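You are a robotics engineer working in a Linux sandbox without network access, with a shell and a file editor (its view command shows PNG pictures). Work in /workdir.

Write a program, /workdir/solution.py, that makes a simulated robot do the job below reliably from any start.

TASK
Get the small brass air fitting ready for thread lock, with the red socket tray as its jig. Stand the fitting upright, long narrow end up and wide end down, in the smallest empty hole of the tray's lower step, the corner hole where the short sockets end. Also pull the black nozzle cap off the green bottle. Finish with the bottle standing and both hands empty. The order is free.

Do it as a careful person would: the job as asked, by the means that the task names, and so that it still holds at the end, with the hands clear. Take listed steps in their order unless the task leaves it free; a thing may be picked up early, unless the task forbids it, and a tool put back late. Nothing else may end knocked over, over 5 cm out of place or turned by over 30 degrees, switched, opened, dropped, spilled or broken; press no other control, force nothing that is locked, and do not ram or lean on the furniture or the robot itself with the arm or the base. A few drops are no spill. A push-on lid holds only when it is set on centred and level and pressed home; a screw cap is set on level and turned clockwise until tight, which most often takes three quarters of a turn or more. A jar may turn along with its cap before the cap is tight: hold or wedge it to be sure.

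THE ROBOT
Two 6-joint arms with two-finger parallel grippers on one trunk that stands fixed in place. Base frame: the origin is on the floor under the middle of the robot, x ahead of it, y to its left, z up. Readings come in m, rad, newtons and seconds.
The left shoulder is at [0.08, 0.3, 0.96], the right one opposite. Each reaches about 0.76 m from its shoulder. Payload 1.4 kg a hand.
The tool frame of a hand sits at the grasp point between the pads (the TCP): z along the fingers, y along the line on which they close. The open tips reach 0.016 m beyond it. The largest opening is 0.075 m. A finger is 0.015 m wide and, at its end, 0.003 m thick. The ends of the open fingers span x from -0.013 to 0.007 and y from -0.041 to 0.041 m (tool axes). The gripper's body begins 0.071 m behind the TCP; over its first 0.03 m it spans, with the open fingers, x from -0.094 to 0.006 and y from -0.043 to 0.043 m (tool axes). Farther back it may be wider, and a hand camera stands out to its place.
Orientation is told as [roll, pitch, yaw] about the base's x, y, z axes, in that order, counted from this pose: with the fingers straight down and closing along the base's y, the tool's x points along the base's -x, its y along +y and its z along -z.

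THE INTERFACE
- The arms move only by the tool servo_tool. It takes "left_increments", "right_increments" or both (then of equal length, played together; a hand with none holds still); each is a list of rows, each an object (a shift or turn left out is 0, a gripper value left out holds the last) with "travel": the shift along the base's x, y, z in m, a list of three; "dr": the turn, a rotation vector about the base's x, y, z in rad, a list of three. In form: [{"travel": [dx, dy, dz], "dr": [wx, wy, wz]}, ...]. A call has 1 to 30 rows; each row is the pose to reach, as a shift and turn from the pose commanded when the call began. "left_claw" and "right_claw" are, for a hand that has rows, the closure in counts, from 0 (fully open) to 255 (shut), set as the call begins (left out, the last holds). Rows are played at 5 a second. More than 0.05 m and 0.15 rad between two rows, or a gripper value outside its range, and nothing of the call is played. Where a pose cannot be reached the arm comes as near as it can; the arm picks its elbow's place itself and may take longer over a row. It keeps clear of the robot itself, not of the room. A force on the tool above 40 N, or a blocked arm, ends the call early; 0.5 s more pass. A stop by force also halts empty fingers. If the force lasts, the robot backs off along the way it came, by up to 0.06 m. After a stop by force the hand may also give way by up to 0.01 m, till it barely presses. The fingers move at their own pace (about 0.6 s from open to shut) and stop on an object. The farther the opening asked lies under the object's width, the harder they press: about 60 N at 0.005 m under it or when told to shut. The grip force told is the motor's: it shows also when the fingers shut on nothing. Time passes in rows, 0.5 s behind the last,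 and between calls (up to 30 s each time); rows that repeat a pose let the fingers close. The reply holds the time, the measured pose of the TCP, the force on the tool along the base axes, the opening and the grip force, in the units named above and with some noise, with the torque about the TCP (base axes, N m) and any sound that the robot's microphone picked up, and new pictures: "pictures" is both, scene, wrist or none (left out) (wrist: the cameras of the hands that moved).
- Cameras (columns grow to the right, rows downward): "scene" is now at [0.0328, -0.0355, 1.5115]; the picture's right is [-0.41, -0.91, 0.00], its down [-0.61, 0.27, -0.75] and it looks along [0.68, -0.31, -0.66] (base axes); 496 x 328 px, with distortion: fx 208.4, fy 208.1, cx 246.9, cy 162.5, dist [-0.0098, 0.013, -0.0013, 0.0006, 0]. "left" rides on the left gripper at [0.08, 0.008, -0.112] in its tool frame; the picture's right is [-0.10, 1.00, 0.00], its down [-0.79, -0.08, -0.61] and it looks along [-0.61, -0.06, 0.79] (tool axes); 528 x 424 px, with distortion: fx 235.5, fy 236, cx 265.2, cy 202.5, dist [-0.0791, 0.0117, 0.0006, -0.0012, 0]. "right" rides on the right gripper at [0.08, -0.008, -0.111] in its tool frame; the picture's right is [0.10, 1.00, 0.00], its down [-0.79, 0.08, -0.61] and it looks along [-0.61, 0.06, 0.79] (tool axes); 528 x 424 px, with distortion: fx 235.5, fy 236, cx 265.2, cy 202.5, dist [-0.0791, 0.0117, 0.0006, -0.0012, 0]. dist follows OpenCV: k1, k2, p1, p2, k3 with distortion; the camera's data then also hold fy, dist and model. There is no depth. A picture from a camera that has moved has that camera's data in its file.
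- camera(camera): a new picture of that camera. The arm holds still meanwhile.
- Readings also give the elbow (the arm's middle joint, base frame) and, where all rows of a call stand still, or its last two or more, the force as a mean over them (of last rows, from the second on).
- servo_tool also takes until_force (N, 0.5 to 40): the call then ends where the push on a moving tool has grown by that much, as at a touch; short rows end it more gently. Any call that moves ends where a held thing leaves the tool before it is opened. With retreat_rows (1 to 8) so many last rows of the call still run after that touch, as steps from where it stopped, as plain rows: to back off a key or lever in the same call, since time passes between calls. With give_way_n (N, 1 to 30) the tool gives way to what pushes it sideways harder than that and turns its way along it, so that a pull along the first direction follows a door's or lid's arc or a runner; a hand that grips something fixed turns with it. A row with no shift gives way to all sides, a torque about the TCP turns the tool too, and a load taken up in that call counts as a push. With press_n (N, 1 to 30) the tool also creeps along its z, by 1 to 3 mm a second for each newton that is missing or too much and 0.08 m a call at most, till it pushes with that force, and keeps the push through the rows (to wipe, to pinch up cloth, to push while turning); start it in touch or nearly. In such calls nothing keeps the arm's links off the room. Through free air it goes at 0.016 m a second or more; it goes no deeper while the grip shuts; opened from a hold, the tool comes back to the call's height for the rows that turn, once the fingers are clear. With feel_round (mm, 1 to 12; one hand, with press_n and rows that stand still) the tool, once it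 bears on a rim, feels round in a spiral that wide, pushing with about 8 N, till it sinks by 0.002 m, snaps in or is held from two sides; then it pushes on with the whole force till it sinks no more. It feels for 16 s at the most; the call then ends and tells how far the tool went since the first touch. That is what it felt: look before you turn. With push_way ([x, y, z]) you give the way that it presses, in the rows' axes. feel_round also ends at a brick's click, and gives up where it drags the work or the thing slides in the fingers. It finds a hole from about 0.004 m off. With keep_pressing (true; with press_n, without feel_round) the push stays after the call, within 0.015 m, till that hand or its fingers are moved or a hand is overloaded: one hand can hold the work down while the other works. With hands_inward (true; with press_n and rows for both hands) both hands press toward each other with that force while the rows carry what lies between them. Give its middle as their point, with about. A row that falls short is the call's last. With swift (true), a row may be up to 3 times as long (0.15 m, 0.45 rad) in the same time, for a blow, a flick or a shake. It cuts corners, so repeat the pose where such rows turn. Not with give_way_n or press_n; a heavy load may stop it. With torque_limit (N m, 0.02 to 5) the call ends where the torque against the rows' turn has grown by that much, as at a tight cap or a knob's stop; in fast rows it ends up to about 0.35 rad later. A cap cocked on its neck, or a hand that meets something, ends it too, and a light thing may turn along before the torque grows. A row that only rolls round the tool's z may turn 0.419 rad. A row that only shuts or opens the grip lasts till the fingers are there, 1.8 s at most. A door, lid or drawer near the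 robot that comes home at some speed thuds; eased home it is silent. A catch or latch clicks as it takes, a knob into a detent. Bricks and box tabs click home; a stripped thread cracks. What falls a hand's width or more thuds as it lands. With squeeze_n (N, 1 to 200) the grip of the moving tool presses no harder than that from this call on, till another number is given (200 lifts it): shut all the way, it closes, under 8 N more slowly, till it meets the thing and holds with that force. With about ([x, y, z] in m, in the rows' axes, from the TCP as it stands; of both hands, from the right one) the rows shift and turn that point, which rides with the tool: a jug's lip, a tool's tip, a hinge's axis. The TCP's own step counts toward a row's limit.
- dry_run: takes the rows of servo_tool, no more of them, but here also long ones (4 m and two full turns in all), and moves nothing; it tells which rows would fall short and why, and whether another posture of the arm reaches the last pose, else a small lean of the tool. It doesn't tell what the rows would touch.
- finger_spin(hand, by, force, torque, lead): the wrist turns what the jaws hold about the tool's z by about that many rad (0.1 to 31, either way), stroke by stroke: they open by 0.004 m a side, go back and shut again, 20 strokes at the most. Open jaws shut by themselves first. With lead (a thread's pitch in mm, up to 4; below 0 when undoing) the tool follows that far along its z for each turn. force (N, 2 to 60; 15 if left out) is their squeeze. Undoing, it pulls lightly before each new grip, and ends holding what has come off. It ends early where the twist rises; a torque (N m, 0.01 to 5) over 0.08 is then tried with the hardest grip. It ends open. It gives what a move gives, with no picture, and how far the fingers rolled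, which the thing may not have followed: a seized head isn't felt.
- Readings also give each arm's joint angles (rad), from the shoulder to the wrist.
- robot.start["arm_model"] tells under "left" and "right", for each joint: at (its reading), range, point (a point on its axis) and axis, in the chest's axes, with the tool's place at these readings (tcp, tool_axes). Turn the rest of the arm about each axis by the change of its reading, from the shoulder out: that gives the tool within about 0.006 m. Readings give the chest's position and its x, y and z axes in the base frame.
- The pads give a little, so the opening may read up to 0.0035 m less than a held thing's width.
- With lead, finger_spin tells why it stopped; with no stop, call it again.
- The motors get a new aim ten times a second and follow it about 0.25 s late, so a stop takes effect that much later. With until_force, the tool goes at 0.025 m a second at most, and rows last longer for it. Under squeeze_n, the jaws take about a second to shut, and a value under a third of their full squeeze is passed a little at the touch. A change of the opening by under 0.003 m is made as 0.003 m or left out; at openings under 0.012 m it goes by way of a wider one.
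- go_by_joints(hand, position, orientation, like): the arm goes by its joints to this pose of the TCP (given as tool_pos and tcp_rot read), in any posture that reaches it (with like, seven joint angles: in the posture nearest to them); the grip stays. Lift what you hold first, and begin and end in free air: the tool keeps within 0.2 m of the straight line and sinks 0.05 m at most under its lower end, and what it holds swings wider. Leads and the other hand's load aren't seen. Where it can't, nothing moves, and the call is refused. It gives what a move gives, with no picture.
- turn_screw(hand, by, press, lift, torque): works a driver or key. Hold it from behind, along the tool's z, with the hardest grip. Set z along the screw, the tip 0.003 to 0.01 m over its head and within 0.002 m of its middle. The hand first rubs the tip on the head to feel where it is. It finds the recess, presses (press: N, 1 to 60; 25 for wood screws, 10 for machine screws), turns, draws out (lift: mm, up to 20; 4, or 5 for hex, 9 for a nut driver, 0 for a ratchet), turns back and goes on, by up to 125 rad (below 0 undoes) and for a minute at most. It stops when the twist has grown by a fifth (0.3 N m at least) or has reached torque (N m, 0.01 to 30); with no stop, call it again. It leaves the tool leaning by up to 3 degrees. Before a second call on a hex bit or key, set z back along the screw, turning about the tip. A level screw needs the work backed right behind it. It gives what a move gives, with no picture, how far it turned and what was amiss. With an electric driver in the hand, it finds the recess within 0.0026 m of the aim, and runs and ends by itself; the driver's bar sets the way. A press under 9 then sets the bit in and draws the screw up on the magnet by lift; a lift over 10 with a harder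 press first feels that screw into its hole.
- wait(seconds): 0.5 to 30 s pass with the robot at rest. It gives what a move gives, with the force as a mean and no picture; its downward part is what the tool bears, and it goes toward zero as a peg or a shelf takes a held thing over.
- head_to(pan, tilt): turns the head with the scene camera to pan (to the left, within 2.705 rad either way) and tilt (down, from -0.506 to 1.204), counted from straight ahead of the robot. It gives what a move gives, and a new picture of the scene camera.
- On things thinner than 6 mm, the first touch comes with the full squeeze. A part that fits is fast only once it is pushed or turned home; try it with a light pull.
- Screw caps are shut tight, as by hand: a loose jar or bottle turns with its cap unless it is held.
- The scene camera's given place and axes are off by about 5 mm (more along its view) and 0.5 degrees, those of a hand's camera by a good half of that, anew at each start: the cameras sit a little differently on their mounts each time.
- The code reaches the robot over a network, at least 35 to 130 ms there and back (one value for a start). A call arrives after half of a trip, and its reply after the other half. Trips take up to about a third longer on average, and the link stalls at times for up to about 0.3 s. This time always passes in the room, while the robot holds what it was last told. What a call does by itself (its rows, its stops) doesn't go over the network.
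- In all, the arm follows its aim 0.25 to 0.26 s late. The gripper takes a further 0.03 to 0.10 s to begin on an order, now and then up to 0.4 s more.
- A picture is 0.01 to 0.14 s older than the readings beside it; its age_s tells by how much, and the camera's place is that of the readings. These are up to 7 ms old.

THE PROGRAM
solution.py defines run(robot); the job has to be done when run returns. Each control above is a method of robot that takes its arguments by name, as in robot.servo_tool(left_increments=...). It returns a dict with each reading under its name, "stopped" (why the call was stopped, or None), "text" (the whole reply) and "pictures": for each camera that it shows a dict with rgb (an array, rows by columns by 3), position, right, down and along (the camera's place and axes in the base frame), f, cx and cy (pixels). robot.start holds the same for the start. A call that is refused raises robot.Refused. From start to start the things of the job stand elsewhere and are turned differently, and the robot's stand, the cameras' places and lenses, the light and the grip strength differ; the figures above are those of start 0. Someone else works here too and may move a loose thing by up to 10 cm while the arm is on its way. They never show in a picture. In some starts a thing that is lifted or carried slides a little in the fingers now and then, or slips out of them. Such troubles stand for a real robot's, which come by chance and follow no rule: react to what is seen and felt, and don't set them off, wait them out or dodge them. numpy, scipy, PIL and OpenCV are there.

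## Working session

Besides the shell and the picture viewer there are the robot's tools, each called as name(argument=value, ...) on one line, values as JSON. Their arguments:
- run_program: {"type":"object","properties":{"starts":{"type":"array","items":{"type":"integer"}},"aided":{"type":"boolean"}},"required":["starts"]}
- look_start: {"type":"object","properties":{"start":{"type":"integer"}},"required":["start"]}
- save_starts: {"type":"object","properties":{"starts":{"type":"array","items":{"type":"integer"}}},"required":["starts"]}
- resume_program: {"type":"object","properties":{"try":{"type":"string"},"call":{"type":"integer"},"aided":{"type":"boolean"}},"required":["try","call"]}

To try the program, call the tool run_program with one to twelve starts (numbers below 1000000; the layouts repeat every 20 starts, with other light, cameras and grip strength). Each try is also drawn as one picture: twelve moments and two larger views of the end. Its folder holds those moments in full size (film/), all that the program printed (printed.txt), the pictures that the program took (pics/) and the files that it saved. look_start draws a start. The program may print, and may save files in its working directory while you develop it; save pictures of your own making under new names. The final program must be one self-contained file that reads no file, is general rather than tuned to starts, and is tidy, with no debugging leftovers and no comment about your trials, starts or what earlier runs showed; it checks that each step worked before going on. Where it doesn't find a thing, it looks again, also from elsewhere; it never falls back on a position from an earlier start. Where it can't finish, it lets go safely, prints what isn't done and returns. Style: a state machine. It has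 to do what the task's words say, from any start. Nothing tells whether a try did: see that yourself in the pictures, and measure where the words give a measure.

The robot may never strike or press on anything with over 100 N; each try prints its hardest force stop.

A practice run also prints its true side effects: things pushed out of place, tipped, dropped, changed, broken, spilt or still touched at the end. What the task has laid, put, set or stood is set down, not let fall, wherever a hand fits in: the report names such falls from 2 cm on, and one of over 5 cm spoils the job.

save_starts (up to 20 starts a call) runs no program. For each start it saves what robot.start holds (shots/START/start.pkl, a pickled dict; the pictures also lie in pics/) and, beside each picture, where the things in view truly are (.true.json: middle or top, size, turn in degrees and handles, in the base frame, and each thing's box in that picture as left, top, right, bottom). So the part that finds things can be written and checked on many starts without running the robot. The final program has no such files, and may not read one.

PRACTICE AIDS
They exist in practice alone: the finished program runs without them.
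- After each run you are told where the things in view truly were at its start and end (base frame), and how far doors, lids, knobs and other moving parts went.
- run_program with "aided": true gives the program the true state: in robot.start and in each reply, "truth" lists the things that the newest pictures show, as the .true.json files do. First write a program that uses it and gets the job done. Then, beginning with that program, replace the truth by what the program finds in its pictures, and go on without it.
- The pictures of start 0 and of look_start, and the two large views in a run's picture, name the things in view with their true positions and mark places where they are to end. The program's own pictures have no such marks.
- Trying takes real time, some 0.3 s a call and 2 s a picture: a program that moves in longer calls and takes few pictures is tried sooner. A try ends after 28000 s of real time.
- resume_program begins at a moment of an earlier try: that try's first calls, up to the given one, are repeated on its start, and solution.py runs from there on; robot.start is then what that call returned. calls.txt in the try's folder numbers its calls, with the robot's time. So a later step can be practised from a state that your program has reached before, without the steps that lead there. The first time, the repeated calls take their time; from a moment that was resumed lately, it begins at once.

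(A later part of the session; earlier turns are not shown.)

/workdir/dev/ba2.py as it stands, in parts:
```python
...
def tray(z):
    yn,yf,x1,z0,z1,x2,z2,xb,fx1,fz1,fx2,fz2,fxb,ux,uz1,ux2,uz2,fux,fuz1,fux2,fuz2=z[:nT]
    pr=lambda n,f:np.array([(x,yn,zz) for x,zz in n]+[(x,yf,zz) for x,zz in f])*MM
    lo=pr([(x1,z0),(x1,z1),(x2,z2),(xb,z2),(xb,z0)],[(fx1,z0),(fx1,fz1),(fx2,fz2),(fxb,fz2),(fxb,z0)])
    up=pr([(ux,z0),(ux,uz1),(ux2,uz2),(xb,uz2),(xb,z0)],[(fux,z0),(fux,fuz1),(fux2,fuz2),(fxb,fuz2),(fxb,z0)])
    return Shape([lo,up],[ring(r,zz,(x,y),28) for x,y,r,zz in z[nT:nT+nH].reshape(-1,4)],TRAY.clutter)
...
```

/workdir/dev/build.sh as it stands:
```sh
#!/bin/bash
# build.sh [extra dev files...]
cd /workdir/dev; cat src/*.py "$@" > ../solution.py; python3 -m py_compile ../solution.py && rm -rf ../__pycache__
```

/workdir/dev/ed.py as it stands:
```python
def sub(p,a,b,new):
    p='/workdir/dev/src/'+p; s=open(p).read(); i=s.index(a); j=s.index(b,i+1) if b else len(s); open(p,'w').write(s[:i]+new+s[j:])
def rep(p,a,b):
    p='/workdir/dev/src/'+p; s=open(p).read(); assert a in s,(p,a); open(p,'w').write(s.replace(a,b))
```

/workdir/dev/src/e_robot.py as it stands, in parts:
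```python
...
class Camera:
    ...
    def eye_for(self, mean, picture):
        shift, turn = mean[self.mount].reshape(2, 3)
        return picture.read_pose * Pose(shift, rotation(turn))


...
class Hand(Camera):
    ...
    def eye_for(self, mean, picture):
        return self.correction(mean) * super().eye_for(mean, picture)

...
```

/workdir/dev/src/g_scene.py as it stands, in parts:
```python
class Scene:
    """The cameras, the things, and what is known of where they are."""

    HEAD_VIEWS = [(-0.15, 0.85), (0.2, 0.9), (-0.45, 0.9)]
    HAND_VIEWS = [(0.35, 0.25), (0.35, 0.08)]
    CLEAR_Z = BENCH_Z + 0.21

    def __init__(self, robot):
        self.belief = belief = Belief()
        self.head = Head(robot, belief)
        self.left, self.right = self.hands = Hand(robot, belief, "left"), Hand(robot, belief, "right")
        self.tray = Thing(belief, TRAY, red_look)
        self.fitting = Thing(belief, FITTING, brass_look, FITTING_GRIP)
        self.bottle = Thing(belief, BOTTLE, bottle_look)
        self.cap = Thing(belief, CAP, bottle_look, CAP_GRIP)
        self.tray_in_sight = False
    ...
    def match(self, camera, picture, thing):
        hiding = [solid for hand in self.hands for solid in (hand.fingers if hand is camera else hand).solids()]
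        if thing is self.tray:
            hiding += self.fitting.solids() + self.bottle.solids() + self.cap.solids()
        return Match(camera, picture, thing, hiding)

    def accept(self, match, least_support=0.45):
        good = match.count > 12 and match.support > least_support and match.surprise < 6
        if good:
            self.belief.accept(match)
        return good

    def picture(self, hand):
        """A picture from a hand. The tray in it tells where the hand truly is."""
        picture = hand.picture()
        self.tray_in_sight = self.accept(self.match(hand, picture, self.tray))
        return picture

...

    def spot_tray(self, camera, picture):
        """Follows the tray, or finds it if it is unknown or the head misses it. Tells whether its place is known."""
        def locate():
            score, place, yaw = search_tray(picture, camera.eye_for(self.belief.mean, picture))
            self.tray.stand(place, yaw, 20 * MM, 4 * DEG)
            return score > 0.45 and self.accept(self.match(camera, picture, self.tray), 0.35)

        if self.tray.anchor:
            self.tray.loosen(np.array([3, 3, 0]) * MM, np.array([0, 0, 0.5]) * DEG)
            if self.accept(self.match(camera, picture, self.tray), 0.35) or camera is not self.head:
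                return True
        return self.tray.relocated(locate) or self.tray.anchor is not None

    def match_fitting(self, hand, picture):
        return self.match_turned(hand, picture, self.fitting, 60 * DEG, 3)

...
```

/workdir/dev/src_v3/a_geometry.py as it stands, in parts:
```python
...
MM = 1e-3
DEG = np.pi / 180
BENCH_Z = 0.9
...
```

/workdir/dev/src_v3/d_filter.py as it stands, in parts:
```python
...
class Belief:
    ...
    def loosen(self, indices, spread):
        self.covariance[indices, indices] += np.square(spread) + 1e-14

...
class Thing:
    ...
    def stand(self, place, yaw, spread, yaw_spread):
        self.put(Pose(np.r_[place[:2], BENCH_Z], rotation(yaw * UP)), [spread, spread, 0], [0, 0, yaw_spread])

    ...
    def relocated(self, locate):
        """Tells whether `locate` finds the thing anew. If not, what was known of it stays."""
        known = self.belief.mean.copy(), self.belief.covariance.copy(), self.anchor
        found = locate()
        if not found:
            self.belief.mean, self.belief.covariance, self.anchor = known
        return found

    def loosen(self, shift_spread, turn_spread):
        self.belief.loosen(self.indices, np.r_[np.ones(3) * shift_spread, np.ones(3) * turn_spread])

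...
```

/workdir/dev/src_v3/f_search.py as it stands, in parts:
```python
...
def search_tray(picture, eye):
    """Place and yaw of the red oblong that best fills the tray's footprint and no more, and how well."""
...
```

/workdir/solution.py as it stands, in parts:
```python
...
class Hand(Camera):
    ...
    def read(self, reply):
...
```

run_program(starts=[0,1,2,3,4,9,10,11], aided=true)

```text
start 0: the program ran to its end; ended at 226 s after 182 calls; force stops 0; side effects: none; picture: runs/018_start0/film.png
truly, at the start (base frame, m): red tray front row 1/4 hole top [0.637, -0.176, 0.904], turned -105.0 degrees; thread lock bottle middle [0.52, 0.086, 0.975], turned 80.0 degrees; nozzle cap middle [0.52, 0.086, 1.039], turned 80.0 degrees; short socket middle [0.643, -0.156, 0.917], turned -111.0 degrees; short socket middle [0.649, -0.136, 0.917], turned -131.0 degrees; short socket middle [0.654, -0.116, 0.917], turned -107.0 degrees; short socket middle [0.66, -0.095, 0.917], turned -139.0 degrees; short socket middle [0.668, -0.074, 0.918], turned -35.0 degrees; large drive adapter middle [0.743, -0.224, 0.922], turned -62.0 degrees; short socket middle [0.675, -0.05, 0.918], turned -109.0 degrees
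truly, at the end (base frame, m): red tray front row 1/4 hole top [0.637, -0.176, 0.904], turned -105.0 degrees; thread lock bottle middle [0.515, 0.09, 0.975], turned 81.0 degrees; grease brush middle [0.491, 0.672, 0.903], turned -82.0 degrees; tester hex middle [0.503, -0.788, 0.95], turned to 0.0 degrees (shut 0.0, open 60.0); red peak pointer middle [0.548, -0.767, 0.946], turned to 0.0 degrees (shut 0.0, open 62.0); hand ratchet middle [0.6, 0.718, 0.91], turned -90.0 degrees; nozzle cap middle [0.582, 0.216, 0.925], turned 131.0 degrees
truly, parts that move: tester hex turns from 0 (shut) to 60 (open) degrees: 0 at the start, 0 to 0 on the way, 0 at the end; red peak pointer turns from 0 (shut) to 62 (open) degrees: 0 at the start, 0 to 0 on the way, 0 at the end
FINDf REACf GRIPf CARRf INSEf RELEf CHECf FINDb LOOKb PLANh HOLDb NIP_c PULLc NIP_c PULLc SET_d RELEb CHECb | Done.

start 1: the program ran to its end; ended at 226 s after 160 calls; force stops 0; side effects: none; picture: runs/018_start1/film.png
truly, at the start (base frame, m): brass air fitting middle [0.503, -0.213, 0.913], turned 67.0 degrees; red tray front row 1/4 hole top [0.637, -0.076, 0.904], turned -105.0 degrees; thread lock bottle middle [0.446, 0.231, 0.975], turned 88.0 degrees; nozzle cap middle [0.446, 0.231, 1.039], turned 88.0 degrees; short socket middle [0.643, -0.056, 0.917], turned -111.0 degrees; short socket middle [0.649, -0.036, 0.917], turned -131.0 degrees; short socket middle [0.691, 0.104, 0.918], turned -103.0 degrees; short socket middle [0.683, 0.076, 0.918], turned -105.0 degrees; tester hex middle [0.503, -0.688, 0.95], turned to 0.0 degrees (shut 0.0, open 60.0); red peak pointer middle [0.548, -0.667, 0.946], turned to 0.0 degrees (shut 0.0, open 62.0);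 short socket middle [0.675, 0.05, 0.918], turned -109.0 degrees; short socket middle [0.654, -0.016, 0.917], turned -107.0 degrees
truly, at the end (base frame, m): red tray front row 1/4 hole top [0.637, -0.076, 0.904], turned -105.0 degrees; thread lock bottle middle [0.442, 0.233, 0.975], turned 88.0 degrees; tester hex middle [0.503, -0.688, 0.95], turned to 0.0 degrees (shut 0.0, open 60.0); red peak pointer middle [0.548, -0.667, 0.946], turned to 0.0 degrees (shut 0.0, open 62.0); grease brush middle [0.491, 0.772, 0.903], turned -82.0 degrees; nozzle cap middle [0.586, 0.34, 0.925], turned 126.0 degrees
truly, parts that move: tester hex turns from 0 (shut) to 60 (open) degrees: 0 at the start, 0 to 0 on the way, 0 at the end; red peak pointer turns from 0 (shut) to 62 (open) degrees: 0 at the start, 0 to 0 on the way, 0 at the end; universal joint head turns from -28 (shut) to 28 (open) degrees: 13 at the start, 13 to 13 on the way, 13 at the end
FINDf REACf GRIPf CARRf INSEf RELEf CHECf FINDb LOOKb PLANh HOLDb NIP_c PULLc SET_d CHECn NIP_c PULLc SET_d RELEb CHECb | Done.

start 2: the program ran to its end; ended at 174 s after 137 calls; force stops 0; side effects: threadlocker/cap tipped; picture: runs/018_start2/film.png
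truly, at the start (base frame, m): brass air fitting middle [0.506, -0.372, 0.913], turned 156.0 degrees; red tray front row 1/4 hole top [0.637, -0.176, 0.904], turned -105.0 degrees; thread lock bottle middle [0.516, 0.02, 0.975], turned 1.0 degrees; tester hex middle [0.503, -0.788, 0.95], turned to 0.0 degrees (shut 0.0, open 60.0); red peak pointer middle [0.548, -0.767, 0.946], turned to 0.0 degrees (shut 0.0, open 62.0); nozzle cap middle [0.516, 0.02, 1.039], turned 1.0 degrees
truly, at the end (base frame, m): red tray front row 1/4 hole top [0.637, -0.176, 0.904], turned -105.0 degrees; thread lock bottle middle [0.512, 0.022, 0.975], turned 1.0 degrees; grease brush middle [0.491, 0.672, 0.903], turned -82.0 degrees; tester hex middle [0.503, -0.788, 0.95], turned to 0.0 degrees (shut 0.0, open 60.0); red peak pointer middle [0.548, -0.767, 0.946], turned to 0.0 degrees (shut 0.0, open 62.0); hand ratchet middle [0.6, 0.718, 0.91], turned -90.0 degrees
truly, parts that move: tester hex turns from 0 (shut) to 60 (open) degrees: 0 at the start, 0 to 0 on the way, 0 at the end; red peak pointer turns from 0 (shut) to 62 (open) degrees: 0 at the start, 0 to 0 on the way, 0 at the end
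FINDf REACf GRIPf CARRf INSEf RELEf CHECf FINDb LOOKb PLANh HOLDb NIP_c PULLc SET_d CHECn RELEb CHECb | Done.

start 3: the program ran to its end; ended at 176 s after 132 calls; force stops 0; side effects: none; picture: runs/018_start3/film.png
truly, at the start (base frame, m): brass air fitting middle [0.531, -0.161, 0.913], turned 10.0 degrees; red tray front row 1/4 hole top [0.587, -0.126, 0.904], turned -105.0 degrees; thread lock bottle middle [0.452, 0.001, 0.975], turned -93.0 degrees; nozzle cap middle [0.452, 0.001, 1.039], turned -93.0 degrees; tester hex middle [0.453, -0.738, 0.95], turned to 0.0 degrees (shut 0.0, open 60.0); red peak pointer middle [0.498, -0.717, 0.946], turned to 0.0 degrees (shut 0.0, open 62.0); short socket middle [0.641, 0.054, 0.918], turned -103.0 degrees; short socket middle [0.633, 0.026, 0.918], turned -105.0 degrees; deep socket middle [0.719, 0.17, 0.935], turned 45.0 degrees; deep socket middle [0.714, 0.15, 0.935], turned 15.0 degrees; deep socket middle [0.708, 0.129, 0.935], turned 95.0 degrees
truly, at the end (base frame, m): brass air fitting middle [0.586, -0.127, 0.917], turned -3.0 degrees; red tray front row 1/4 hole top [0.587, -0.126, 0.904], turned -105.0 degrees; thread lock bottle middle [0.447, 0.004, 0.975], turned -101.0 degrees; tester hex middle [0.453, -0.738, 0.95], turned to 0.0 degrees (shut 0.0, open 60.0); grease brush middle [0.441, 0.722, 0.903], turned -82.0 degrees; red peak pointer middle [0.498, -0.717, 0.946], turned to 0.0 degrees (shut 0.0, open 62.0); hand ratchet middle [0.55, 0.768, 0.91], turned -90.0 degrees; battery pack middle [0.68, 0.649, 0.921], turned 97.0 degrees
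truly, parts that move: tester hex turns from 0 (shut) to 60 (open) degrees: 0 at the start, 0 to 0 on the way, 0 at the end; red peak pointer turns from 0 (shut) to 62 (open) degrees: 0 at the start, 0 to 0 on the way, 0 at the end
FINDf REACf GRIPf CARRf INSEf RELEf CHECf FINDb LOOKb PLANh HOLDb NIP_c PULLc SET_d RELEb CHECb | Done.

start 4: the program ran to its end; ended at 301 s after 230 calls; force stops 0; side effects: none; picture: runs/018_start4/film.png
truly, at the start (base frame, m): brass air fitting middle [0.531, -0.05, 0.913], turned -43.0 degrees; red tray front row 1/4 hole top [0.587, 0.024, 0.904], turned -105.0 degrees; thread lock bottle middle [0.37, 0.197, 0.975], turned 8.0 degrees; nozzle cap middle [0.37, 0.197, 1.039], turned 8.0 degrees; short socket middle [0.641, 0.204, 0.918], turned -103.0 degrees; short socket middle [0.633, 0.176, 0.918], turned -105.0 degrees; short socket middle [0.625, 0.15, 0.918], turned -109.0 degrees; short socket middle [0.618, 0.126, 0.918], turned -35.0 degrees; short socket middle [0.61, 0.105, 0.917], turned -139.0 degrees; short socket middle [0.604, 0.084, 0.917], turned -107.0 degrees; socket tray middle [0.654, 0.182, 0.919], turned -105.0 degrees; short socket middle [0.599, 0.064, 0.917], turned -131.0 degrees; deep socket middle [0.678, 0.185, 0.935], turned -113.0 degrees; short socket middle [0.593, 0.044, 0.917], turned -111.0 degrees; deep socket middle [0.669, 0.158, 0.935], turned -85.0 degrees; deep socket middle [0.686, 0.212, 0.935], turned -83.0 degrees
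truly, at the end (base frame, m): brass air fitting middle [0.586, 0.023, 0.917], turned -65.0 degrees; red tray front row 1/4 hole top [0.587, 0.024, 0.904], turned -105.0 degrees; thread lock bottle middle [0.367, 0.199, 0.975], turned 8.0 degrees; tester hex middle [0.453, -0.588, 0.95], turned to 0.0 degrees (shut 0.0, open 60.0); red peak pointer middle [0.498, -0.567, 0.946], turned to 0.0 degrees (shut 0.0, open 62.0); nozzle cap middle [0.505, 0.308, 0.925], turned 48.0 degrees
truly, parts that move: tester hex turns from 0 (shut) to 60 (open) degrees: 0 at the start, 0 to 0 on the way, 0 at the end; red peak pointer turns from 0 (shut) to 62 (open) degrees: 0 at the start, 0 to 0 on the way, 0 at the end
FINDf REACf GRIPf CARRf PUT_b FINDf REACf GRIPf CARRf INSEf PUT_b FINDf REACf GRIPf CARRf INSEf RELEf CHECf FINDb LOOKb PLANh HOLDb NIP_c PULLc SET_d RELEb CHECb | Done.

start 9: the program ran to its end; ended at 161 s after 121 calls; force stops 0; side effects: threadlocker/cap tipped; picture: runs/018_start9/film.png
truly, at the start (base frame, m): brass air fitting middle [0.531, -0.257, 0.913], turned 174.0 degrees; red tray front row 1/4 hole top [0.587, -0.176, 0.904], turned -105.0 degrees; thread lock bottle middle [0.491, 0.02, 0.975], turned 10.0 degrees; nozzle cap middle [0.491, 0.02, 1.039], turned 10.0 degrees; tester hex middle [0.453, -0.788, 0.95], turned to 0.0 degrees (shut 0.0, open 60.0); red peak pointer middle [0.498, -0.767, 0.946], turned to 0.0 degrees (shut 0.0, open 62.0); grease brush middle [0.441, 0.672, 0.903], turned -82.0 degrees
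truly, at the end (base frame, m): red tray front row 1/4 hole top [0.587, -0.176, 0.904], turned -105.0 degrees; thread lock bottle middle [0.489, 0.019, 0.975], turned 10.0 degrees; grease brush middle [0.441, 0.672, 0.903], turned -82.0 degrees; nozzle cap middle [0.343, 0.243, 0.907], turned 82.0 degrees; tester hex middle [0.453, -0.788, 0.95], turned to 0.0 degrees (shut 0.0, open 60.0); red peak pointer middle [0.498, -0.767, 0.946], turned to 0.0 degrees (shut 0.0, open 62.0); hand ratchet middle [0.55, 0.718, 0.91], turned -90.0 degrees; battery pack middle [0.68, 0.599, 0.921], turned 97.0 degrees
truly, parts that move: tester hex turns from 0 (shut) to 60 (open) degrees: 0 at the start, 0 to 0 on the way, 0 at the end; red peak pointer turns from 0 (shut) to 62 (open) degrees: 0 at the start, 0 to 0 on the way, 0 at the end; cordless ratchet trigger slides from 0 (shut) to 4 (open) mm: -0 at the start, -0 to -0 on the way, -0 at the end; hand ratchet drive square turns from 0 (shut) to 360 (open) degrees: -0 at the start, -0 to -0 on the way, -0 at the end
FINDf REACf GRIPf CARRf INSEf RELEf CHECf FINDb LOOKb PLANh HOLDb NIP_c PULLc CHECn RELEb CHECb | Done.

start 10: the program ran to its end; ended at 170 s after 127 calls; force stops 0; side effects: threadlocker/cap tipped; picture: runs/018_start10/film.png
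truly, at the start (base frame, m): brass air fitting middle [0.509, -0.212, 0.913], turned 173.0 degrees; red tray front row 1/4 hole top [0.587, -0.176, 0.904], turned -105.0 degrees; thread lock bottle middle [0.519, 0.108, 0.975], turned -169.0 degrees; nozzle cap middle [0.519, 0.108, 1.039], turned -169.0 degrees; tester hex middle [0.453, -0.788, 0.95], turned to 0.0 degrees (shut 0.0, open 60.0); red peak pointer middle [0.498, -0.767, 0.946], turned to 0.0 degrees (shut 0.0, open 62.0); grease brush middle [0.441, 0.672, 0.903], turned -82.0 degrees
truly, at the end (base frame, m): red tray front row 1/4 hole top [0.587, -0.176, 0.904], turned -105.0 degrees; thread lock bottle middle [0.517, 0.109, 0.975], turned -169.0 degrees; grease brush middle [0.441, 0.672, 0.903], turned -82.0 degrees; tester hex middle [0.453, -0.788, 0.95], turned to 0.0 degrees (shut 0.0, open 60.0); red peak pointer middle [0.498, -0.767, 0.946], turned to 0.0 degrees (shut 0.0, open 62.0); hand ratchet middle [0.55, 0.718, 0.91], turned -90.0 degrees; battery pack middle [0.68, 0.599, 0.921], turned 97.0 degrees; cordless ratchet trigger middle [0.68, 0.69, 0.946], slid to -0.0 (shut 0.0, open 0.004)
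truly, parts that move: tester hex turns from 0 (shut) to 60 (open) degrees: 0 at the start, 0 to 0 on the way, 0 at the end; red peak pointer turns from 0 (shut) to 62 (open) degrees: 0 at the start, 0 to 0 on the way, 0 at the end; cordless ratchet trigger slides from 0 (shut) to 4 (open) mm: -0 at the start, -0 to -0 on the way, -0 at the end
FINDf REACf GRIPf CARRf INSEf RELEf CHECf FINDb LOOKb PLANh HOLDb NIP_c PULLc SET_d CHECn RELEb CHECb | Done.

start 11: the program ran to its end; ended at 442 s after 312 calls; force stops 0; side effects: none; picture: runs/018_start11/film.png
truly, at the start (base frame, m): brass air fitting middle [0.536, -0.206, 0.913], turned 138.0 degrees; red tray front row 1/4 hole top [0.637, -0.076, 0.904], turned -105.0 degrees; thread lock bottle middle [0.497, 0.274, 0.975], turned -2.0 degrees; nozzle cap middle [0.497, 0.274, 1.039], turned -2.0 degrees; short socket middle [0.643, -0.056, 0.917], turned -111.0 degrees; short socket middle [0.691, 0.104, 0.918], turned -103.0 degrees; short socket middle [0.649, -0.036, 0.917], turned -131.0 degrees; short socket middle [0.683, 0.076, 0.918], turned -105.0 degrees; tester hex middle [0.503, -0.688, 0.95], turned to 0.0 degrees (shut 0.0, open 60.0); red peak pointer middle [0.548, -0.667, 0.946], turned to 0.0 degrees (shut 0.0, open 62.0); short socket middle [0.675, 0.05, 0.918], turned -109.0 degrees; short socket middle [0.654, -0.016, 0.917], turned -107.0 degrees
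truly, at the end (base frame, m): red tray front row 1/4 hole top [0.637, -0.076, 0.904], turned -105.0 degrees; thread lock bottle middle [0.529, 0.255, 0.975], turned -9.0 degrees; tester hex middle [0.503, -0.688, 0.95], turned to 0.0 degrees (shut 0.0, open 60.0); red peak pointer middle [0.548, -0.667, 0.946], turned to 0.0 degrees (shut 0.0, open 62.0); nozzle cap middle [0.602, 0.385, 0.925], turned 55.0 degrees
truly, parts that move: tester hex turns from 0 (shut) to 60 (open) degrees: 0 at the start, 0 to 0 on the way, 0 at the end; red peak pointer turns from 0 (shut) to 62 (open) degrees: 0 at the start, 0 to 0 on the way, 0 at the end; universal joint head turns from -28 (shut) to 28 (open) degrees: 13 at the start, 13 to 13 on the way, 13 at the end
FINDf REACf GRIPf CARRf INSEf RELEf CHECf FINDb LOOKb PLANh HOLDb FETCb RELEb FINDb LOOKb PLANh HOLDb FETCb RELEb FINDb LOOKb PLANh HOLDb FETCb RELEb FINDb LOOKb PLANh HOLDb FETCb RELEb FINDb LOOKb PLANh HOLDb NIP_c PULLc SET_d RELEb CHECb | Done.
```

```bash
cd /workdir; sed -n '18,150p' runs/018_start4/trace.txt | cut -c1-150
```

```text
  27 r fitting ok n82 s0.91 u0.5 b-0.2 est [-55.2 -74.4  13.5] tilt 0.0/0 err [ 0.8 -0.4  0.5] dyaw 1
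  29 r tray ok n33 s0.75 u0.3 b0.3
  29 r fitting ok n46 s0.90 u0.8 b-0.0 est [-55.3 -73.8  13.7] tilt 0.7/0 err [ 0.7 -0.8 -0.3] dyaw 1 inhand [-0.1  0.1 11.2] w 8.6
  31 r tray ok n40 s0.69 u0.8 b0.0
  31 r fitting ok n40 s0.80 u1.4 b-0.3 est [-55.5 -73.2  26.6] tilt 1.2/1 err [ 0.5 -0.2  0.6] dyaw 1 inhand [-0.2  0.  11.4] w 8.6
   ** fire ('tray_moved_late', (-30, -60)) 32
CARRY_FITTING call 32 t 40.5 cpu 3
  33 r tray NO n47 s0.34 u4.3 b-0.5
  33 r fitting ok n42 s0.84 u0.5 b-0.1 est [-35.3  -4.1  43.9] tilt 0.2/0 err [30.7 58.9 -0.1] dyaw 1 inhand [-0.2 -0.  11.4] w 8.6
PUT_FITTING_BACK call 34 t 43.3 cpu 4
  36 r tray NO n26 s0.29 u4.0 b-0.6
  36 r fitting ok n44 s0.88 u1.0 b-0.0 est [-25.  -13.7  22. ] tilt 1.0/1 err [32.  57.3  0. ] dyaw 1 inhand [-0.2 -0.  11.4] w 8.6
  37-43 hoist to -1.5 from 8.5 got -0.6 drift [-1.   0.9] lead 0.019
FIND_FITTING call 47 t 58.5 cpu 4
  51 s tray ok n81 s0.44 u5.5 b0.3
  53 s tray ok n112 s0.60 u3.9 b0.4
  53 s bottle ok n46 s0.81 u1.2 b0.1 est [-210.5  212.7   75. ] tilt 0.0/0 err [ 6.5 39.7 -0. ] dyaw 1
REACH_FITTING call 54 t None cpu 5
  55 r tray NO n57 s0.37 u0.8 b0.3
  55 r fitting ok n50 s1.00 u0.5 b-0.3 est [-46.  -34.7  13.5] tilt 0.0/0 err [11.  37.3  0.5] dyaw 0
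  57 s tray ok n117 s0.68 u0.7 b0.4
  57 s bottle ok n44 s0.77 u1.1 b0.0 est [-211.7  211.1   75. ] tilt 0.0/0 err [ 5.3 38.1 -0. ] dyaw 1
  59 r tray NO n55 s0.35 u1.6 b0.1
  59 r fitting ok n72 s1.00 u1.4 b-0.1 est [-46.6 -36.4  13.5] tilt 0.0/0 err [10.4 35.6  0.5] dyaw -2
  61 r tray NO n46 s0.36 u1.6 b0.6
  61 r fitting ok n86 s1.00 u1.6 b-0.1 est [-46.2 -36.4  13.5] tilt 0.0/0 err [10.8 35.6  0.5] dyaw -1
  plan tilt 41 pick 29 place 5
GRIP_FITTING call 62 t 80.9 cpu 6
  71 r tray ok n29 s0.48 u0.8 b0.2
  71 r fitting ok n82 s0.93 u0.6 b-0.2 est [-46.  -37.   13.5] tilt 0.0/0 err [11.  35.   0.5] dyaw -1
  73 r tray NO n28 s0.44 u0.6 b0.2
  73 r fitting ok n39 s0.91 u0.6 b-0.2 est [-46.  -36.8  13.8] tilt 0.2/0 err [11.  35.2 -0.2] dyaw -2 inhand [-2.  -0.  10.3] w 8.6
  75 r tray NO n31 s0.40 u1.7 b0.4
  75 r fitting ok n35 s0.83 u1.1 b-0.3 est [-46.6 -37.6  31.5] tilt 1.0/1 err [11.4 35.4 -0.5] dyaw -2 inhand [-2.2  0.  10.4] w 8.6
CARRY_FITTING call 76 t 95.4 cpu 7
  77 r tray ok n83 s0.52 u1.7 b0.6
  77 r fitting ok n37 s0.88 u0.8 b-0.2 est [-34.5  -5.2  43.6] tilt 0.2/0 err [10.5 35.8 -0.4] dyaw -2 inhand [-2.2  0.1 10.4] w 8.6
INSERT_FITTING call 78 t 98.2 cpu 7
  79 r tray NO n102 s0.45 u2.3 b0.3
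  79 r fitting ok n37 s0.88 u0.3 b-0.1 est [-1.1 -0.2 44.2] tilt 0.5/1 err [11.9 33.8  0.2] dyaw -1 inhand [-2.2  0.1 10.4] w 8.6
  84 r tray ok n107 s0.47 u1.9 b0.4
  84 r fitting ok n38 s0.93 u0.5 b-0.2 est [-0.1  2.2 43.4] tilt 0.6/1 err [10.9 36.2 -0.6] dyaw -2 inhand [-2.3  0.1 10.5] w 8.6
  88 r tray NO n101 s0.44 u1.3 b0.3
  88 r fitting ok n38 s0.90 u0.6 b-0.1 est [ 0.3  0.2 43.2] tilt 0.4/1 err [11.3 35.2 -0.8] dyaw -2 inhand [-2.3  0.2 10.6] w 8.6
PUT_FITTING_BACK call 89 t 108.7 cpu 8
  91 r tray NO n29 s0.39 u0.8 b0.1
  91 r fitting ok n39 s0.95 u0.7 b-0.2 est [-46.5 -35.7  21.9] tilt 1.0/1 err [11.5 36.3 -1.1] dyaw -1 inhand [-2.3  0.2 10.6] w 8.6
  92-95 hoist to -1.5 from 8.4 got -1.5 drift [-2.8 -1. ] lead 0.009
FIND_FITTING call 99 t 122.4 cpu 9
  103 r tray ok n73 s0.51 u4.2 b-0.3
  103 r fitting ok n33 s1.00 u0.2 b-0.4 est [-52.9 -66.2  13.5] tilt 0.0/0 err [7.1 7.8 0.5] dyaw -19
  105 s tray NO n148 s0.82 u8.0 b0.4
  105 s tray ok n161 s0.88 u0.5 b0.4
  105 s bottle ok n42 s0.74 u1.1 b0.0 est [-222.3  173.    75. ] tilt 0.0/0 err [-5.3 -0.  -0. ] dyaw 1
REACH_FITTING call 106 t None cpu 10
  107 r tray ok n102 s0.78 u4.5 b0.4
  107 r fitting NO n16 s0.31 u4.9 b0.6 est [-67.2 -90.9  13.5] tilt 0.0/0 err [ -7.2 -16.9   0.5] dyaw 2
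  107 r fitting ok n48 s1.00 u0.7 b-0.2 est [-59.3 -74.6  13.5] tilt 0.0/0 err [ 0.7 -0.6  0.5] dyaw -10
  109 r tray ok n106 s0.79 u1.0 b0.4
  109 r fitting ok n50 s1.00 u0.8 b-0.2 est [-59.6 -74.6  13.5] tilt 0.0/0 err [ 0.4 -0.6  0.5] dyaw -12
  111 s tray ok n161 s0.88 u0.3 b0.5
  111 s bottle ok n40 s0.71 u2.3 b-0.0 est [-222.1  173.2   75. ] tilt 0.0/0 err [-5.1  0.2  0. ] dyaw -1
  113 r tray ok n100 s0.79 u1.3 b0.4
  113 r fitting ok n80 s1.00 u2.4 b0.0 est [-59.7 -74.6  13.5] tilt 0.0/0 err [ 0.3 -0.6  0.5] dyaw -2
  115 r tray ok n61 s0.74 u1.1 b0.2
  115 r fitting ok n83 s0.93 u1.1 b-0.1 est [-59.5 -74.4  13.5] tilt 0.0/0 err [ 0.5 -0.4  0.5] dyaw 2
  plan tilt 48 pick 29 place 5
GRIP_FITTING call 116 t 148.6 cpu 12
  119 r tray ok n50 s0.76 u0.6 b0.3
  119 r fitting ok n84 s0.93 u1.1 b-0.2 est [-59.5 -74.2  13.5] tilt 0.0/0 err [ 0.5 -0.2  0.5] dyaw 1
  121 r tray ok n31 s0.70 u0.2 b0.3
  121 r fitting ok n48 s0.96 u0.6 b-0.2 est [-59.7 -73.9  13.7] tilt 0.4/0 err [ 0.3 -0.9 -0.3] dyaw 1 inhand [-1.1  0.6 11.2] w 8.6
  123 r tray ok n42 s0.70 u0.9 b0.0
  123 r fitting ok n43 s0.88 u0.4 b-0.2 est [-61.6 -73.9  27.9] tilt 1.1/1 err [ 0.4 -0.9 -0.1] dyaw 1 inhand [-1.2  0.5 11.2] w 8.6
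CARRY_FITTING call 124 t 157.8 cpu 13
  125 r tray ok n105 s0.71 u1.4 b0.5
  125 r fitting ok n42 s0.79 u1.4 b0.1 est [-34.2  -2.5  41.4] tilt 3.0/0 err [-0.2  0.5 -1.6] dyaw 2 inhand [ 0.1  0.4 11.8] w 8.6
INSERT_FITTING call 126 t 160.8 cpu 13
  127 r tray ok n165 s0.74 u2.8 b0.4
  127 r fitting ok n44 s0.88 u1.1 b0.2 est [-1.9  2.8 44.9] tilt 0.3/2 err [ 1.1 -0.2 -1.1] dyaw 2 inhand [-0.2 -0.  11.3] w 8.6
  135 r tray ok n164 s0.73 u1.6 b0.4
  135 r fitting ok n38 s0.78 u1.4 b-0.1 est [ 0.8 -0.3 41.9] tilt 0.2/3 err [ 0.8  0.7 -1.1] dyaw 4 inhand [-0.3 -0.1 11.2] w 8.6
  139 r tray ok n154 s0.70 u2.1 b0.5
  139 r fitting ok n44 s0.88 u1.2 b0.2 est [ 0.9 -0.1 38.3] tilt 0.6/3 err [ 0.9  0.9 -0.7] dyaw 4 inhand [-0.2 -0.1 11.2] w 8.6
  140-144 hoist to 4.0 from 24.8 got 4.2 drift [-0.9 -0.5] lead 0.005
  145 r tray ok n98 s0.66 u0.9 b0.1
RELEASE_FITTING call 146 t 180.1 cpu 14
CHECK_FITTING call 149 t 184.6 cpu 14
  151 r tray ok n153 s0.68 u1.0 b0.4
  151 r fitting ok n26 s0.90 u0.9 b-0.3 est [-0.7 -1.6 17.1] tilt 0.3/0 err [ 0.3 -0.6  0.1] dyaw -10
FIND_BOTTLE call 152 t 187.6 cpu 14
  156 s tray ok n161 s0.88 u0.3 b0.5
  156 s bottle ok n43 s0.77 u1.6 b0.1 est [-221.7  173.7   75. ] tilt 0.0/0 err [-4.7  0.7 -0. ] dyaw 1
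LOOK_AT_BOTTLE call 157 t None cpu 14
  158 r tray ok n114 s0.75 u1.2 b0.2
  158 r bottle ok n89 s0.79 u2.2 b-0.2 est [-217.   170.1   75. ] tilt 0.0/0 err [ 0.  -2.9  0. ] dyaw -0
  160 l tray ok n82 s0.63 u2.1 b0.1
  160 l bottle ok n93 s0.85 u4.9 b-0.5 est [-215.3  170.3   75. ] tilt 0.0/0 err [ 1.7 -2.7  0. ] dyaw -0
PLAN_HANDS call 161 t 208.0 cpu 15
  162 l tray ok n98 s0.64 u2.0 b0.3
  162 l bottle ok n107 s0.97 u1.9 b-0.4 est [-215.3  169.7   75. ] tilt 0.0/0 err [ 1.7 -3.3  0. ] dyaw -0
  plan holder right 93 pull -44 yaw 8
HOLD_BOTTLE call 163 t 210.8 cpu 16
  165 r tray NO n18 s0.39 u1.4 b0.0
  165 r bottle ok n113 s0.92 u1.5 b-0.1 est [-215.5  169.7   75. ] tilt 0.0/0 err [ 1.5 -3.3  0. ] dyaw -0
  167 r tray NO n6 s0.21 u0.9 b0.0
  167 r bottle ok n107 s0.82 u2.2 b-0.1 est [-215.5  169.7   75. ] tilt 0.0/0 err [ 1.5 -3.3  0. ] dyaw 0
  172 r tray NO n8 s0.67 u1.1 b-0.0
  172 r bottle ok n128 s0.81 u0.9 b0.2 est [-215.5  169.7   75. ] tilt 0.0/0 err [ 1.5 -3.3  0. ] dyaw 0
  174 r tray NO n0 s0.00 u0.0 b-0.2
  174 r bottle ok n128 s0.80 u2.3 b0.1 est [-215.5  169.7   75. ] tilt 0.0/0 err [ 1.5 -3.3  0. ] dyaw 0
  176 r tray NO n0 s0.00 u0.0 b0.0
  176 r bottle ok n102 s0.74 u1.0 b0.4 est [-216.5  169.2   75. ] tilt 0.6/0 err [ 1.5 -3.8 -0. ] dyaw -1
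NIP_CAP call 177 t 228.9 cpu 16
  178 l tray ok n142 s0.72 u3.2 b0.2
  178 l bottle ok n45 s0.88 u0.9 b-0.3 est [-216.3  170.1   75. ] tilt 0.5/0 err [ 1.7 -2.9 -0. ] dyaw -1
  180 l tray ok n138 s0.73 u1.4 b0.3
  180 l bottle ok n39 s0.87 u0.4 b-0.2 est [-216.3  170.2   75. ] tilt 0.4/0 err [ 1.7 -2.8 -0. ] dyaw -2
  185 l tray ok n121 s0.72 u1.1 b0.3
  185 l bottle ok n42 s0.93 u0.6 b-0.1 est [-216.3  170.3   75. ] tilt 0.4/0 err [ 1.7 -2.7 -0. ] dyaw -2
PULL_CAP call 187 t 241.5 cpu 17
   !! 197 heard pop
  200 l tray ok n185 s0.75 u2.1 b0.2
  200 nozzle True w 5.6
SET_CAP_DOWN call 201 t 254.9 cpu 17
  203 l tray ok n189 s0.71 u2.9 b0.3
  203 l cap ok n52 s0.72 u0.5 b-0.2 est [-96.1 283.9 183.4] tilt 0.2/2 err [-1.1 -3.1  1.4] inhand [-2.4  1.3  9.9] w 5.6
  205 l tray ok n99 s0.74 u1.7 b-0.4
  205 l cap ok n54 s0.76 u1.0 b-0.2 est [-92.5 281.5  42.6] tilt 0.7/3 err [ 0.5 -2.5  1.6] inhand [-2.6  1.4 10.2] w 5.6
  206-216 hoist to -1.5 from 17.6 got 1.4 drift [10.1  0.8] lead 0.038
RELEASE_BOTTLE call 220 t 280.5 cpu 18
CHECK_BOTTLE call 226 t 290.7 cpu 18
  230 s tray ok n160 s0.87 u0.3 b0.5
```

```bash
cd /workdir/dev; cat > sup.py <<'EOF'
import glob,re,sys,numpy as np,collections
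D=collections.defaultdict(list)
for d in sorted(glob.glob('/workdir/runs/0*_start*/trace.txt')):
    run=d.split('/')[-2]
    if int(run[:3])<int(sys.argv[1]) or run=='018_start4': continue
    st=None
    for l in open(d):
        if l[0].isupper() and ' call ' in l: st=l.split()[0]
        m=re.match(r'\s+(\d+) (\w) (\w+) (ok|NO) n(\d+) s([\d.]+) u([\d.]+)',l)
        if m and m[3]==sys.argv[2]: D[st,m[2]].append((float(m[6]),run[:3]+'_'+run[9:],m[1],float(m[7])))
for k,v in D.items():
    v.sort(); print(k,len(v),'median',v[len(v)//2][0],'low',[(a,b,c) for a,b,c,_ in v[:4]],'umax',max(x[3] for x in v))
EOF
python3 sup.py 13 tray | cut -c1-230
```

```text
('FIND_FITTING', 's') 80 median 0.86 low [(0.78, '014_2586', '8'), (0.79, '013_586', '8'), (0.8, '013_233', '8'), (0.81, '018_11', '8')] umax 2.4
('REACH_FITTING', 'r') 178 median 0.89 low [(0.0, '013_467', '10'), (0.0, '013_467', '17'), (0.0, '013_467', '24'), (0.0, '013_467', '33')] umax 8.2
('GRIP_FITTING', 'r') 191 median 0.85 low [(0.7, '014_2012', '24'), (0.7, '015_5', '71'), (0.7, '015_5', '89'), (0.71, '014_2012', '22')] umax 2.6
('CARRY_FITTING', 'r') 199 median 0.78 low [(0.21, '016_4', '188'), (0.24, '016_4', '189'), (0.27, '016_3', '190'), (0.32, '016_3', '179')] umax 6.4
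('INSERT_FITTING', 'r') 364 median 0.8 low [(0.65, '013_951', '47'), (0.65, '017_12', '155'), (0.66, '013_951', '27'), (0.66, '015_1', '95')] umax 4.8
('CHECK_FITTING', 'r') 55 median 0.8 low [(0.66, '014_2012', '58'), (0.66, '017_12', '238'), (0.67, '013_112', '59'), (0.67, '015_4', '59')] umax 3.6
('FIND_BOTTLE', 's') 53 median 0.86 low [(0.8, '013_233', '67'), (0.81, '013_1074', '80'), (0.81, '014_14', '67'), (0.81, '015_14', '119')] umax 0.6
('PLAN_HANDS', 'r') 26 median 0.85 low [(0.65, '013_951', '60'), (0.66, '014_2471', '68'), (0.71, '014_19', '59'), (0.77, '014_18', '66')] umax 4.3
('PLAN_HANDS', 'l') 42 median 0.77 low [(0.67, '015_4', '70'), (0.69, '015_0', '87'), (0.69, '015_11', '180'), (0.7, '018_0', '76')] umax 5.2
('HOLD_BOTTLE', 'l') 92 median 0.74 low [(0.57, '018_11', '171'), (0.6, '014_2586', '60'), (0.61, '014_2586', '62'), (0.64, '018_11', '174')] umax 6.3
('HOLD_BOTTLE', 'r') 192 median 0.67 low [(0.0, '013_112', '75'), (0.0, '013_112', '80'), (0.0, '013_112', '81'), (0.0, '013_112', '83')] umax 4.3
('NIP_CAP', 'l') 111 median 0.81 low [(0.63, '013_951', '88'), (0.64, '014_18', '93'), (0.65, '013_951', '82'), (0.65, '013_951', '84')] umax 4.5
('PULL_CAP', 'l') 38 median 0.77 low [(0.53, '014_19', '103'), (0.57, '013_951', '102'), (0.61, '014_2471', '110'), (0.63, '018_11', '281')] umax 2.5
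('SET_CAP_DOWN', 'l') 68 median 0.8 low [(0.47, '014_18', '122'), (0.49, '014_19', '108'), (0.53, '015_11', '238'), (0.55, '018_11', '286')] umax 4.0
('CHECK_BOTTLE', 's') 43 median 0.86 low [(0.81, '013_233', '137'), (0.81, '014_2586', '129'), (0.82, '013_1074', '159'), (0.82, '014_14', '144')] umax 0.5
('NIP_CAP', 'r') 24 median 0.81 low [(0.74, '015_9', '187'), (0.74, '018_9', '87'), (0.75, '013_849', '83'), (0.75, '013_849', '91')] umax 2.7
('PULL_CAP', 'r') 10 median 0.8 low [(0.71, '013_849', '107'), (0.71, '018_9', '108'), (0.73, '015_9', '205'), (0.75, '018_9', '105')] umax 2.4
('SET_CAP_DOWN', 'r') 12 median 0.89 low [(0.75, '014_2586', '102'), (0.76, '013_1195', '106'), (0.78, '013_586', '110'), (0.8, '014_15', '112')] umax 3.5
('FIND_FITTING', 'r') 2 median 0.99 low [(0.81, '015_2', '51'), (0.99, '013_467', '55')] umax 1.7
('LOOK_AT_BOTTLE', 'r') 30 median 0.82 low [(0.65, '015_11', '176'), (0.67, '015_11', '65'), (0.68, '018_11', '69'), (0.69, '018_11', '114')] umax 3.3
('LOOK_AT_BOTTLE', 'l') 29 median 0.8 low [(0.64, '015_4', '68'), (0.75, '015_3', '70'), (0.75, '018_10', '58'), (0.75, '018_2', '73')] umax 2.8
('CHECK_NOZZLE', 'l') 4 median 0.74 low [(0.62, '018_10', '116'), (0.66, '015_10', '111'), (0.74, '018_1', '109'), (0.8, '018_2', '126')] umax 2.2
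('FETCH_BOTTLE', 'l') 6 median 0.74 low [(0.72, '018_11', '223'), (0.74, '015_11', '160'), (0.74, '018_11', '184'), (0.74, '018_11', '91')] umax 2.1
('FETCH_BOTTLE', 'r') 2 median 0.69 low [(0.68, '015_14', '154'), (0.69, '015_14', '99')] umax 2.1
('PUT_FITTING_BACK', 'r') 1 median 0.9 low [(0.9, '015_5', '33')] umax 2.6
('CHECK_NOZZLE', 'r') 2 median 0.84 low [(0.84, '015_9', '207'), (0.84, '018_9', '110')] umax 3.1
('REACH_FITTING', 's') 13 median 0.87 low [(0.29, '018_3', '14'), (0.84, '018_2', '14'), (0.85, '017_11', '14'), (0.85, '018_11', '14')] umax 1.6
('FIND_BOTTLE', 'r') 1 median 0.87 low [(0.87, '018_11', '238')] umax 4.3
```

```bash
cd /workdir/dev; python3 - <<'EOF'
from ed import *
sub('g_scene.py','    def spot_tray','    def match_fitting','''    def spot_tray(self, camera, picture):
        """Follows the tray, or finds it if it is unknown or the head misses it. Tells whether its place is known."""
        def locate():
            score, place, yaw = search_tray(picture, camera.eye_for(self.belief.mean, picture))
            self.tray.stand(place, yaw, 20 * MM, 4 * DEG)
            return score > 0.45 and self.accept(self.match(camera, picture, self.tray), self.TRAY_SUPPORT)

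        if self.tray.anchor:
            self.tray.loosen(np.array([3, 3, 0]) * MM, np.array([0, 0, 0.5]) * DEG)
            if self.accept(self.match(camera, picture, self.tray), 0.72) or camera is not self.head:
                return True
        return self.tray.relocated(locate) or self.tray.anchor is not None

''')
rep('g_scene.py','''        self.tray_in_sight = self.accept(self.match(hand, picture, self.tray))''','''        self.tray_in_sight = self.accept(self.match(hand, picture, self.tray), self.TRAY_SUPPORT)''')
rep('g_scene.py','''    CLEAR_Z = BENCH_Z + 0.21
''','''    CLEAR_Z = BENCH_Z + 0.21
    TRAY_SUPPORT = 0.55
''')
EOF
cat gf.py slides.py moved.py | cut -c1-200; python3 gf.py 2>&1 | tail -20 | cut -c1-200
```

```text
from sh import *
import re,os
for pre in sys.argv[1:]:
  for d in sorted(glob.glob(f'../runs/{pre}_*')):
    run=os.path.basename(d)
    try: LOG,SH=load(run)
    except Exception: continue
    shut={'left':False,'right':False}
    for i,(n,k,r) in enumerate(LOG):
        for s in shut:
            if s+'_claw' in k: shut[s]=k[s+'_claw']==255
            if shut[s] and s+'_gripper_force' in r and r[s+'_gripper_force']<20: print(run,i,s,r[s+'_gripper_force'],r[s+'_opening'],r.get('stopped'),r.get('heard'))
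import glob,re,sys,os
import numpy as np
for pre in sys.argv[1:]:
  for d in sorted(glob.glob(f'../runs/{pre}_*')):
    T=open(d+'/trace.txt').read(); out=os.path.basename(d).ljust(15)
    for nm in ('fitting','cap'):
        L=re.findall(nm+r' (ok|NO) n\d+ s(\S+).*tilt ([\d.]+).*inhand \[(.*?)\] w (\S+)',T)
        G=[(np.array(x[3].split(),float),float(x[2]),x[4]) for x in L if x[0]=='ok']
        if G: out+=f' | {nm} {G[0][0]} -> {G[-1][0]} tilt max {max(g[1] for g in G)} w {G[0][2]}..{G[-1][2]} minS {min(x[1] for x in L)}'
    print(out)
from sh import *
import os,re
for pre in sys.argv[1:]:
  for d in sorted(glob.glob(f'../runs/{pre}_*')):
    run=os.path.basename(d)
    if not os.path.exists(d+'/log.pkl'): continue
    try: LOG,SH=load(run)
    except Exception as e: continue
    last={}; out=[]
    for i,(n,k,r) in enumerate(LOG):
        cnt=Counter(t['name'] for t in r.get('truth',[]))
        for t in r.get('truth',[]):
            if 'centre' not in t or 'socket' in t['name'] and 'tray' not in t['name']: continue
            c=np.array(t['centre'])
            if t['name'] in last and t['name'] not in ('brass air fitting','nozzle cap') and np.linalg.norm(c-last[t['name']])>0.008: out.append((i,t['name'],np.round((c-last[t['name']])*1e3)))
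            last[t['name']]=c
    print(run,out)
```

```bash
cd /workdir/dev; python3 - <<'EOF'
from ed import *
sub('g_scene.py','    def spot_tray','    def match_fitting','''    def spot_tray(self, camera, picture):
        """Follows the tray, or finds it if it is unknown or the head misses it. Tells whether its place is known."""
        def matches(least_support):
            return self.accept(self.match(camera, picture, self.tray), least_support)

        def locate():
            score, place, yaw = search_tray(picture, camera.eye_for(self.belief.mean, picture))
            self.tray.stand(place, yaw, 20 * MM, 4 * DEG)
            return score > 0.45 and matches(self.TRAY_SUPPORT)

        if self.tray.anchor is None:
            return self.tray.relocated(locate)
        self.tray.loosen(np.array([3, 3, 0]) * MM, np.array([0, 0, 0.5]) * DEG)
        if camera is not self.head:
            matches(self.TRAY_SUPPORT)
        elif not matches(0.72):
            self.tray.relocated(locate)
        return True

''')
EOF
python3 gf.py 011 013 014 018 2>&1 | tail -20 | cut -c1-200; python3 slides.py 018 | cut -c1-250; python3 moved.py 013 018 | cut -c1-200
```

```text
013_start725 105 left 0.5 0.0066 None pop
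014_start2012 107 left 1.1 0.0066 None pop
014_start2367 147 left 0.3 0.0065 None None
018_start0 111 left 0.1 0.0067 None pop
018_start0 146 left 0.2 0.0058 None pop
018_start0      | fitting [-1.2  0.2 10.4] -> [-1.   0.1 10. ] tilt max 1.0 w 8.6..8.4 minS 0.89 | cap [ 9.8 -1.  16.4] -> [ 9.9 -0.8 15.5] tilt max 0.8 w 4.3..4.3 minS 0.93
018_start1      | fitting [-1.1  0.3 10.5] -> [-0.4  0.1 10.2] tilt max 2.0 w 8.8..8.7 minS 0.75 | cap [-3.9  0.3  5.8] -> [-4.2  0.3  6.1] tilt max 6.6 w 11.6..11.6 minS 0.54
018_start10     | fitting [ 0.1  0.1 10.2] -> [ 0.2  0.1 10.3] tilt max 1.0 w 8.5..8.5 minS 0.55
018_start11     | fitting [-0.3 -0.1 10.9] -> [ 0.3 -0.1 10.9] tilt max 1.8 w 8.9..8.7 minS 0.73 | cap [-0.3 -0.1  6.7] -> [-0.2 -0.3  7. ] tilt max 0.5 w 5.5..5.5 minS 0.95
018_start2      | fitting [-1.6 -0.2 10.2] -> [-1.3  0.1 10. ] tilt max 3.7 w 8.7..8.7 minS 0.35
018_start3      | fitting [-0.7  0.1 10.9] -> [-0.5  0.2 10.5] tilt max 1.4 w 8.9..8.9 minS 0.77 | cap [ 3.8 -0.6  8.3] -> [ 1.7 -0.7  7.4] tilt max 2.4 w 5.4..5.4 minS 0.47
018_start4      | fitting [-0.1  0.1 11.2] -> [-0.2 -0.1 11.2] tilt max 3.0 w 8.6..8.6 minS 0.78 | cap [-2.4  1.3  9.9] -> [-2.6  1.4 10.2] tilt max 0.7 w 5.6..5.6 minS 0.72
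018_start9      | fitting [-1.5  0.2  9.9] -> [-1.   0.1  9.6] tilt max 3.1 w 8.6..8.6 minS 0.47
013_start1074 []
013_start112 []
013_start1195 []
013_start1216 []
013_start233 []
013_start344 []
013_start467 []
013_start586 []
013_start602 []
013_start725 []
013_start849 []
013_start951 []
018_start0 []
018_start1 []
018_start10 []
018_start11 [(90, 'thread lock bottle', array([30., 27., -1.])), (136, 'thread lock bottle', array([30., 27., -1.])), (182, 'thread lock bottle', array([0., 0., 8.])), (183, 'thread lock bottle', arra
018_start2 []
018_start3 []
018_start4 []
018_start9 []
```

```bash
cd /workdir/dev; ./build.sh; cd ..; python3 -m pyflakes solution.py 2>&1 | head; python3 -m pycodestyle --version 2>&1 | head -1; awk 'length>120{print FILENAME":"NR": "length}' solution.py; python3 - <<'EOF'
import ast,re,collections
s=open('/workdir/solution.py').read(); t=ast.parse(s)
names=set()
for n in ast.walk(t):
    if isinstance(n,(ast.FunctionDef,ast.ClassDef)): names.add(n.name)
    if isinstance(n,ast.Name) and isinstance(n.ctx,ast.Store): names.add(n.id)
    if isinstance(n,ast.Attribute) and isinstance(n.ctx,ast.Store): names.add(n.attr)
    if isinstance(n,ast.arg): names.add(n.arg)
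print([n for n in names if len(re.findall(r'\b'+n+r'\b',s))<2 and n.upper() not in s])
print([s[:m.start()].count('\n') for m in re.finditer(r'\n\n\n\n',s)], s.count('\n'))
EOF
```

```text
python3.13: No module named pyflakes
python3.13: No module named pycodestyle
solution.py:276: 121
solution.py:631: 121
solution.py:757: 122
solution.py:765: 124
solution.py:770: 122
solution.py:1107: 124
solution.py:1250: 121
solution.py:1288: 121
['__mul__', '__call__']
[244] 1428
```

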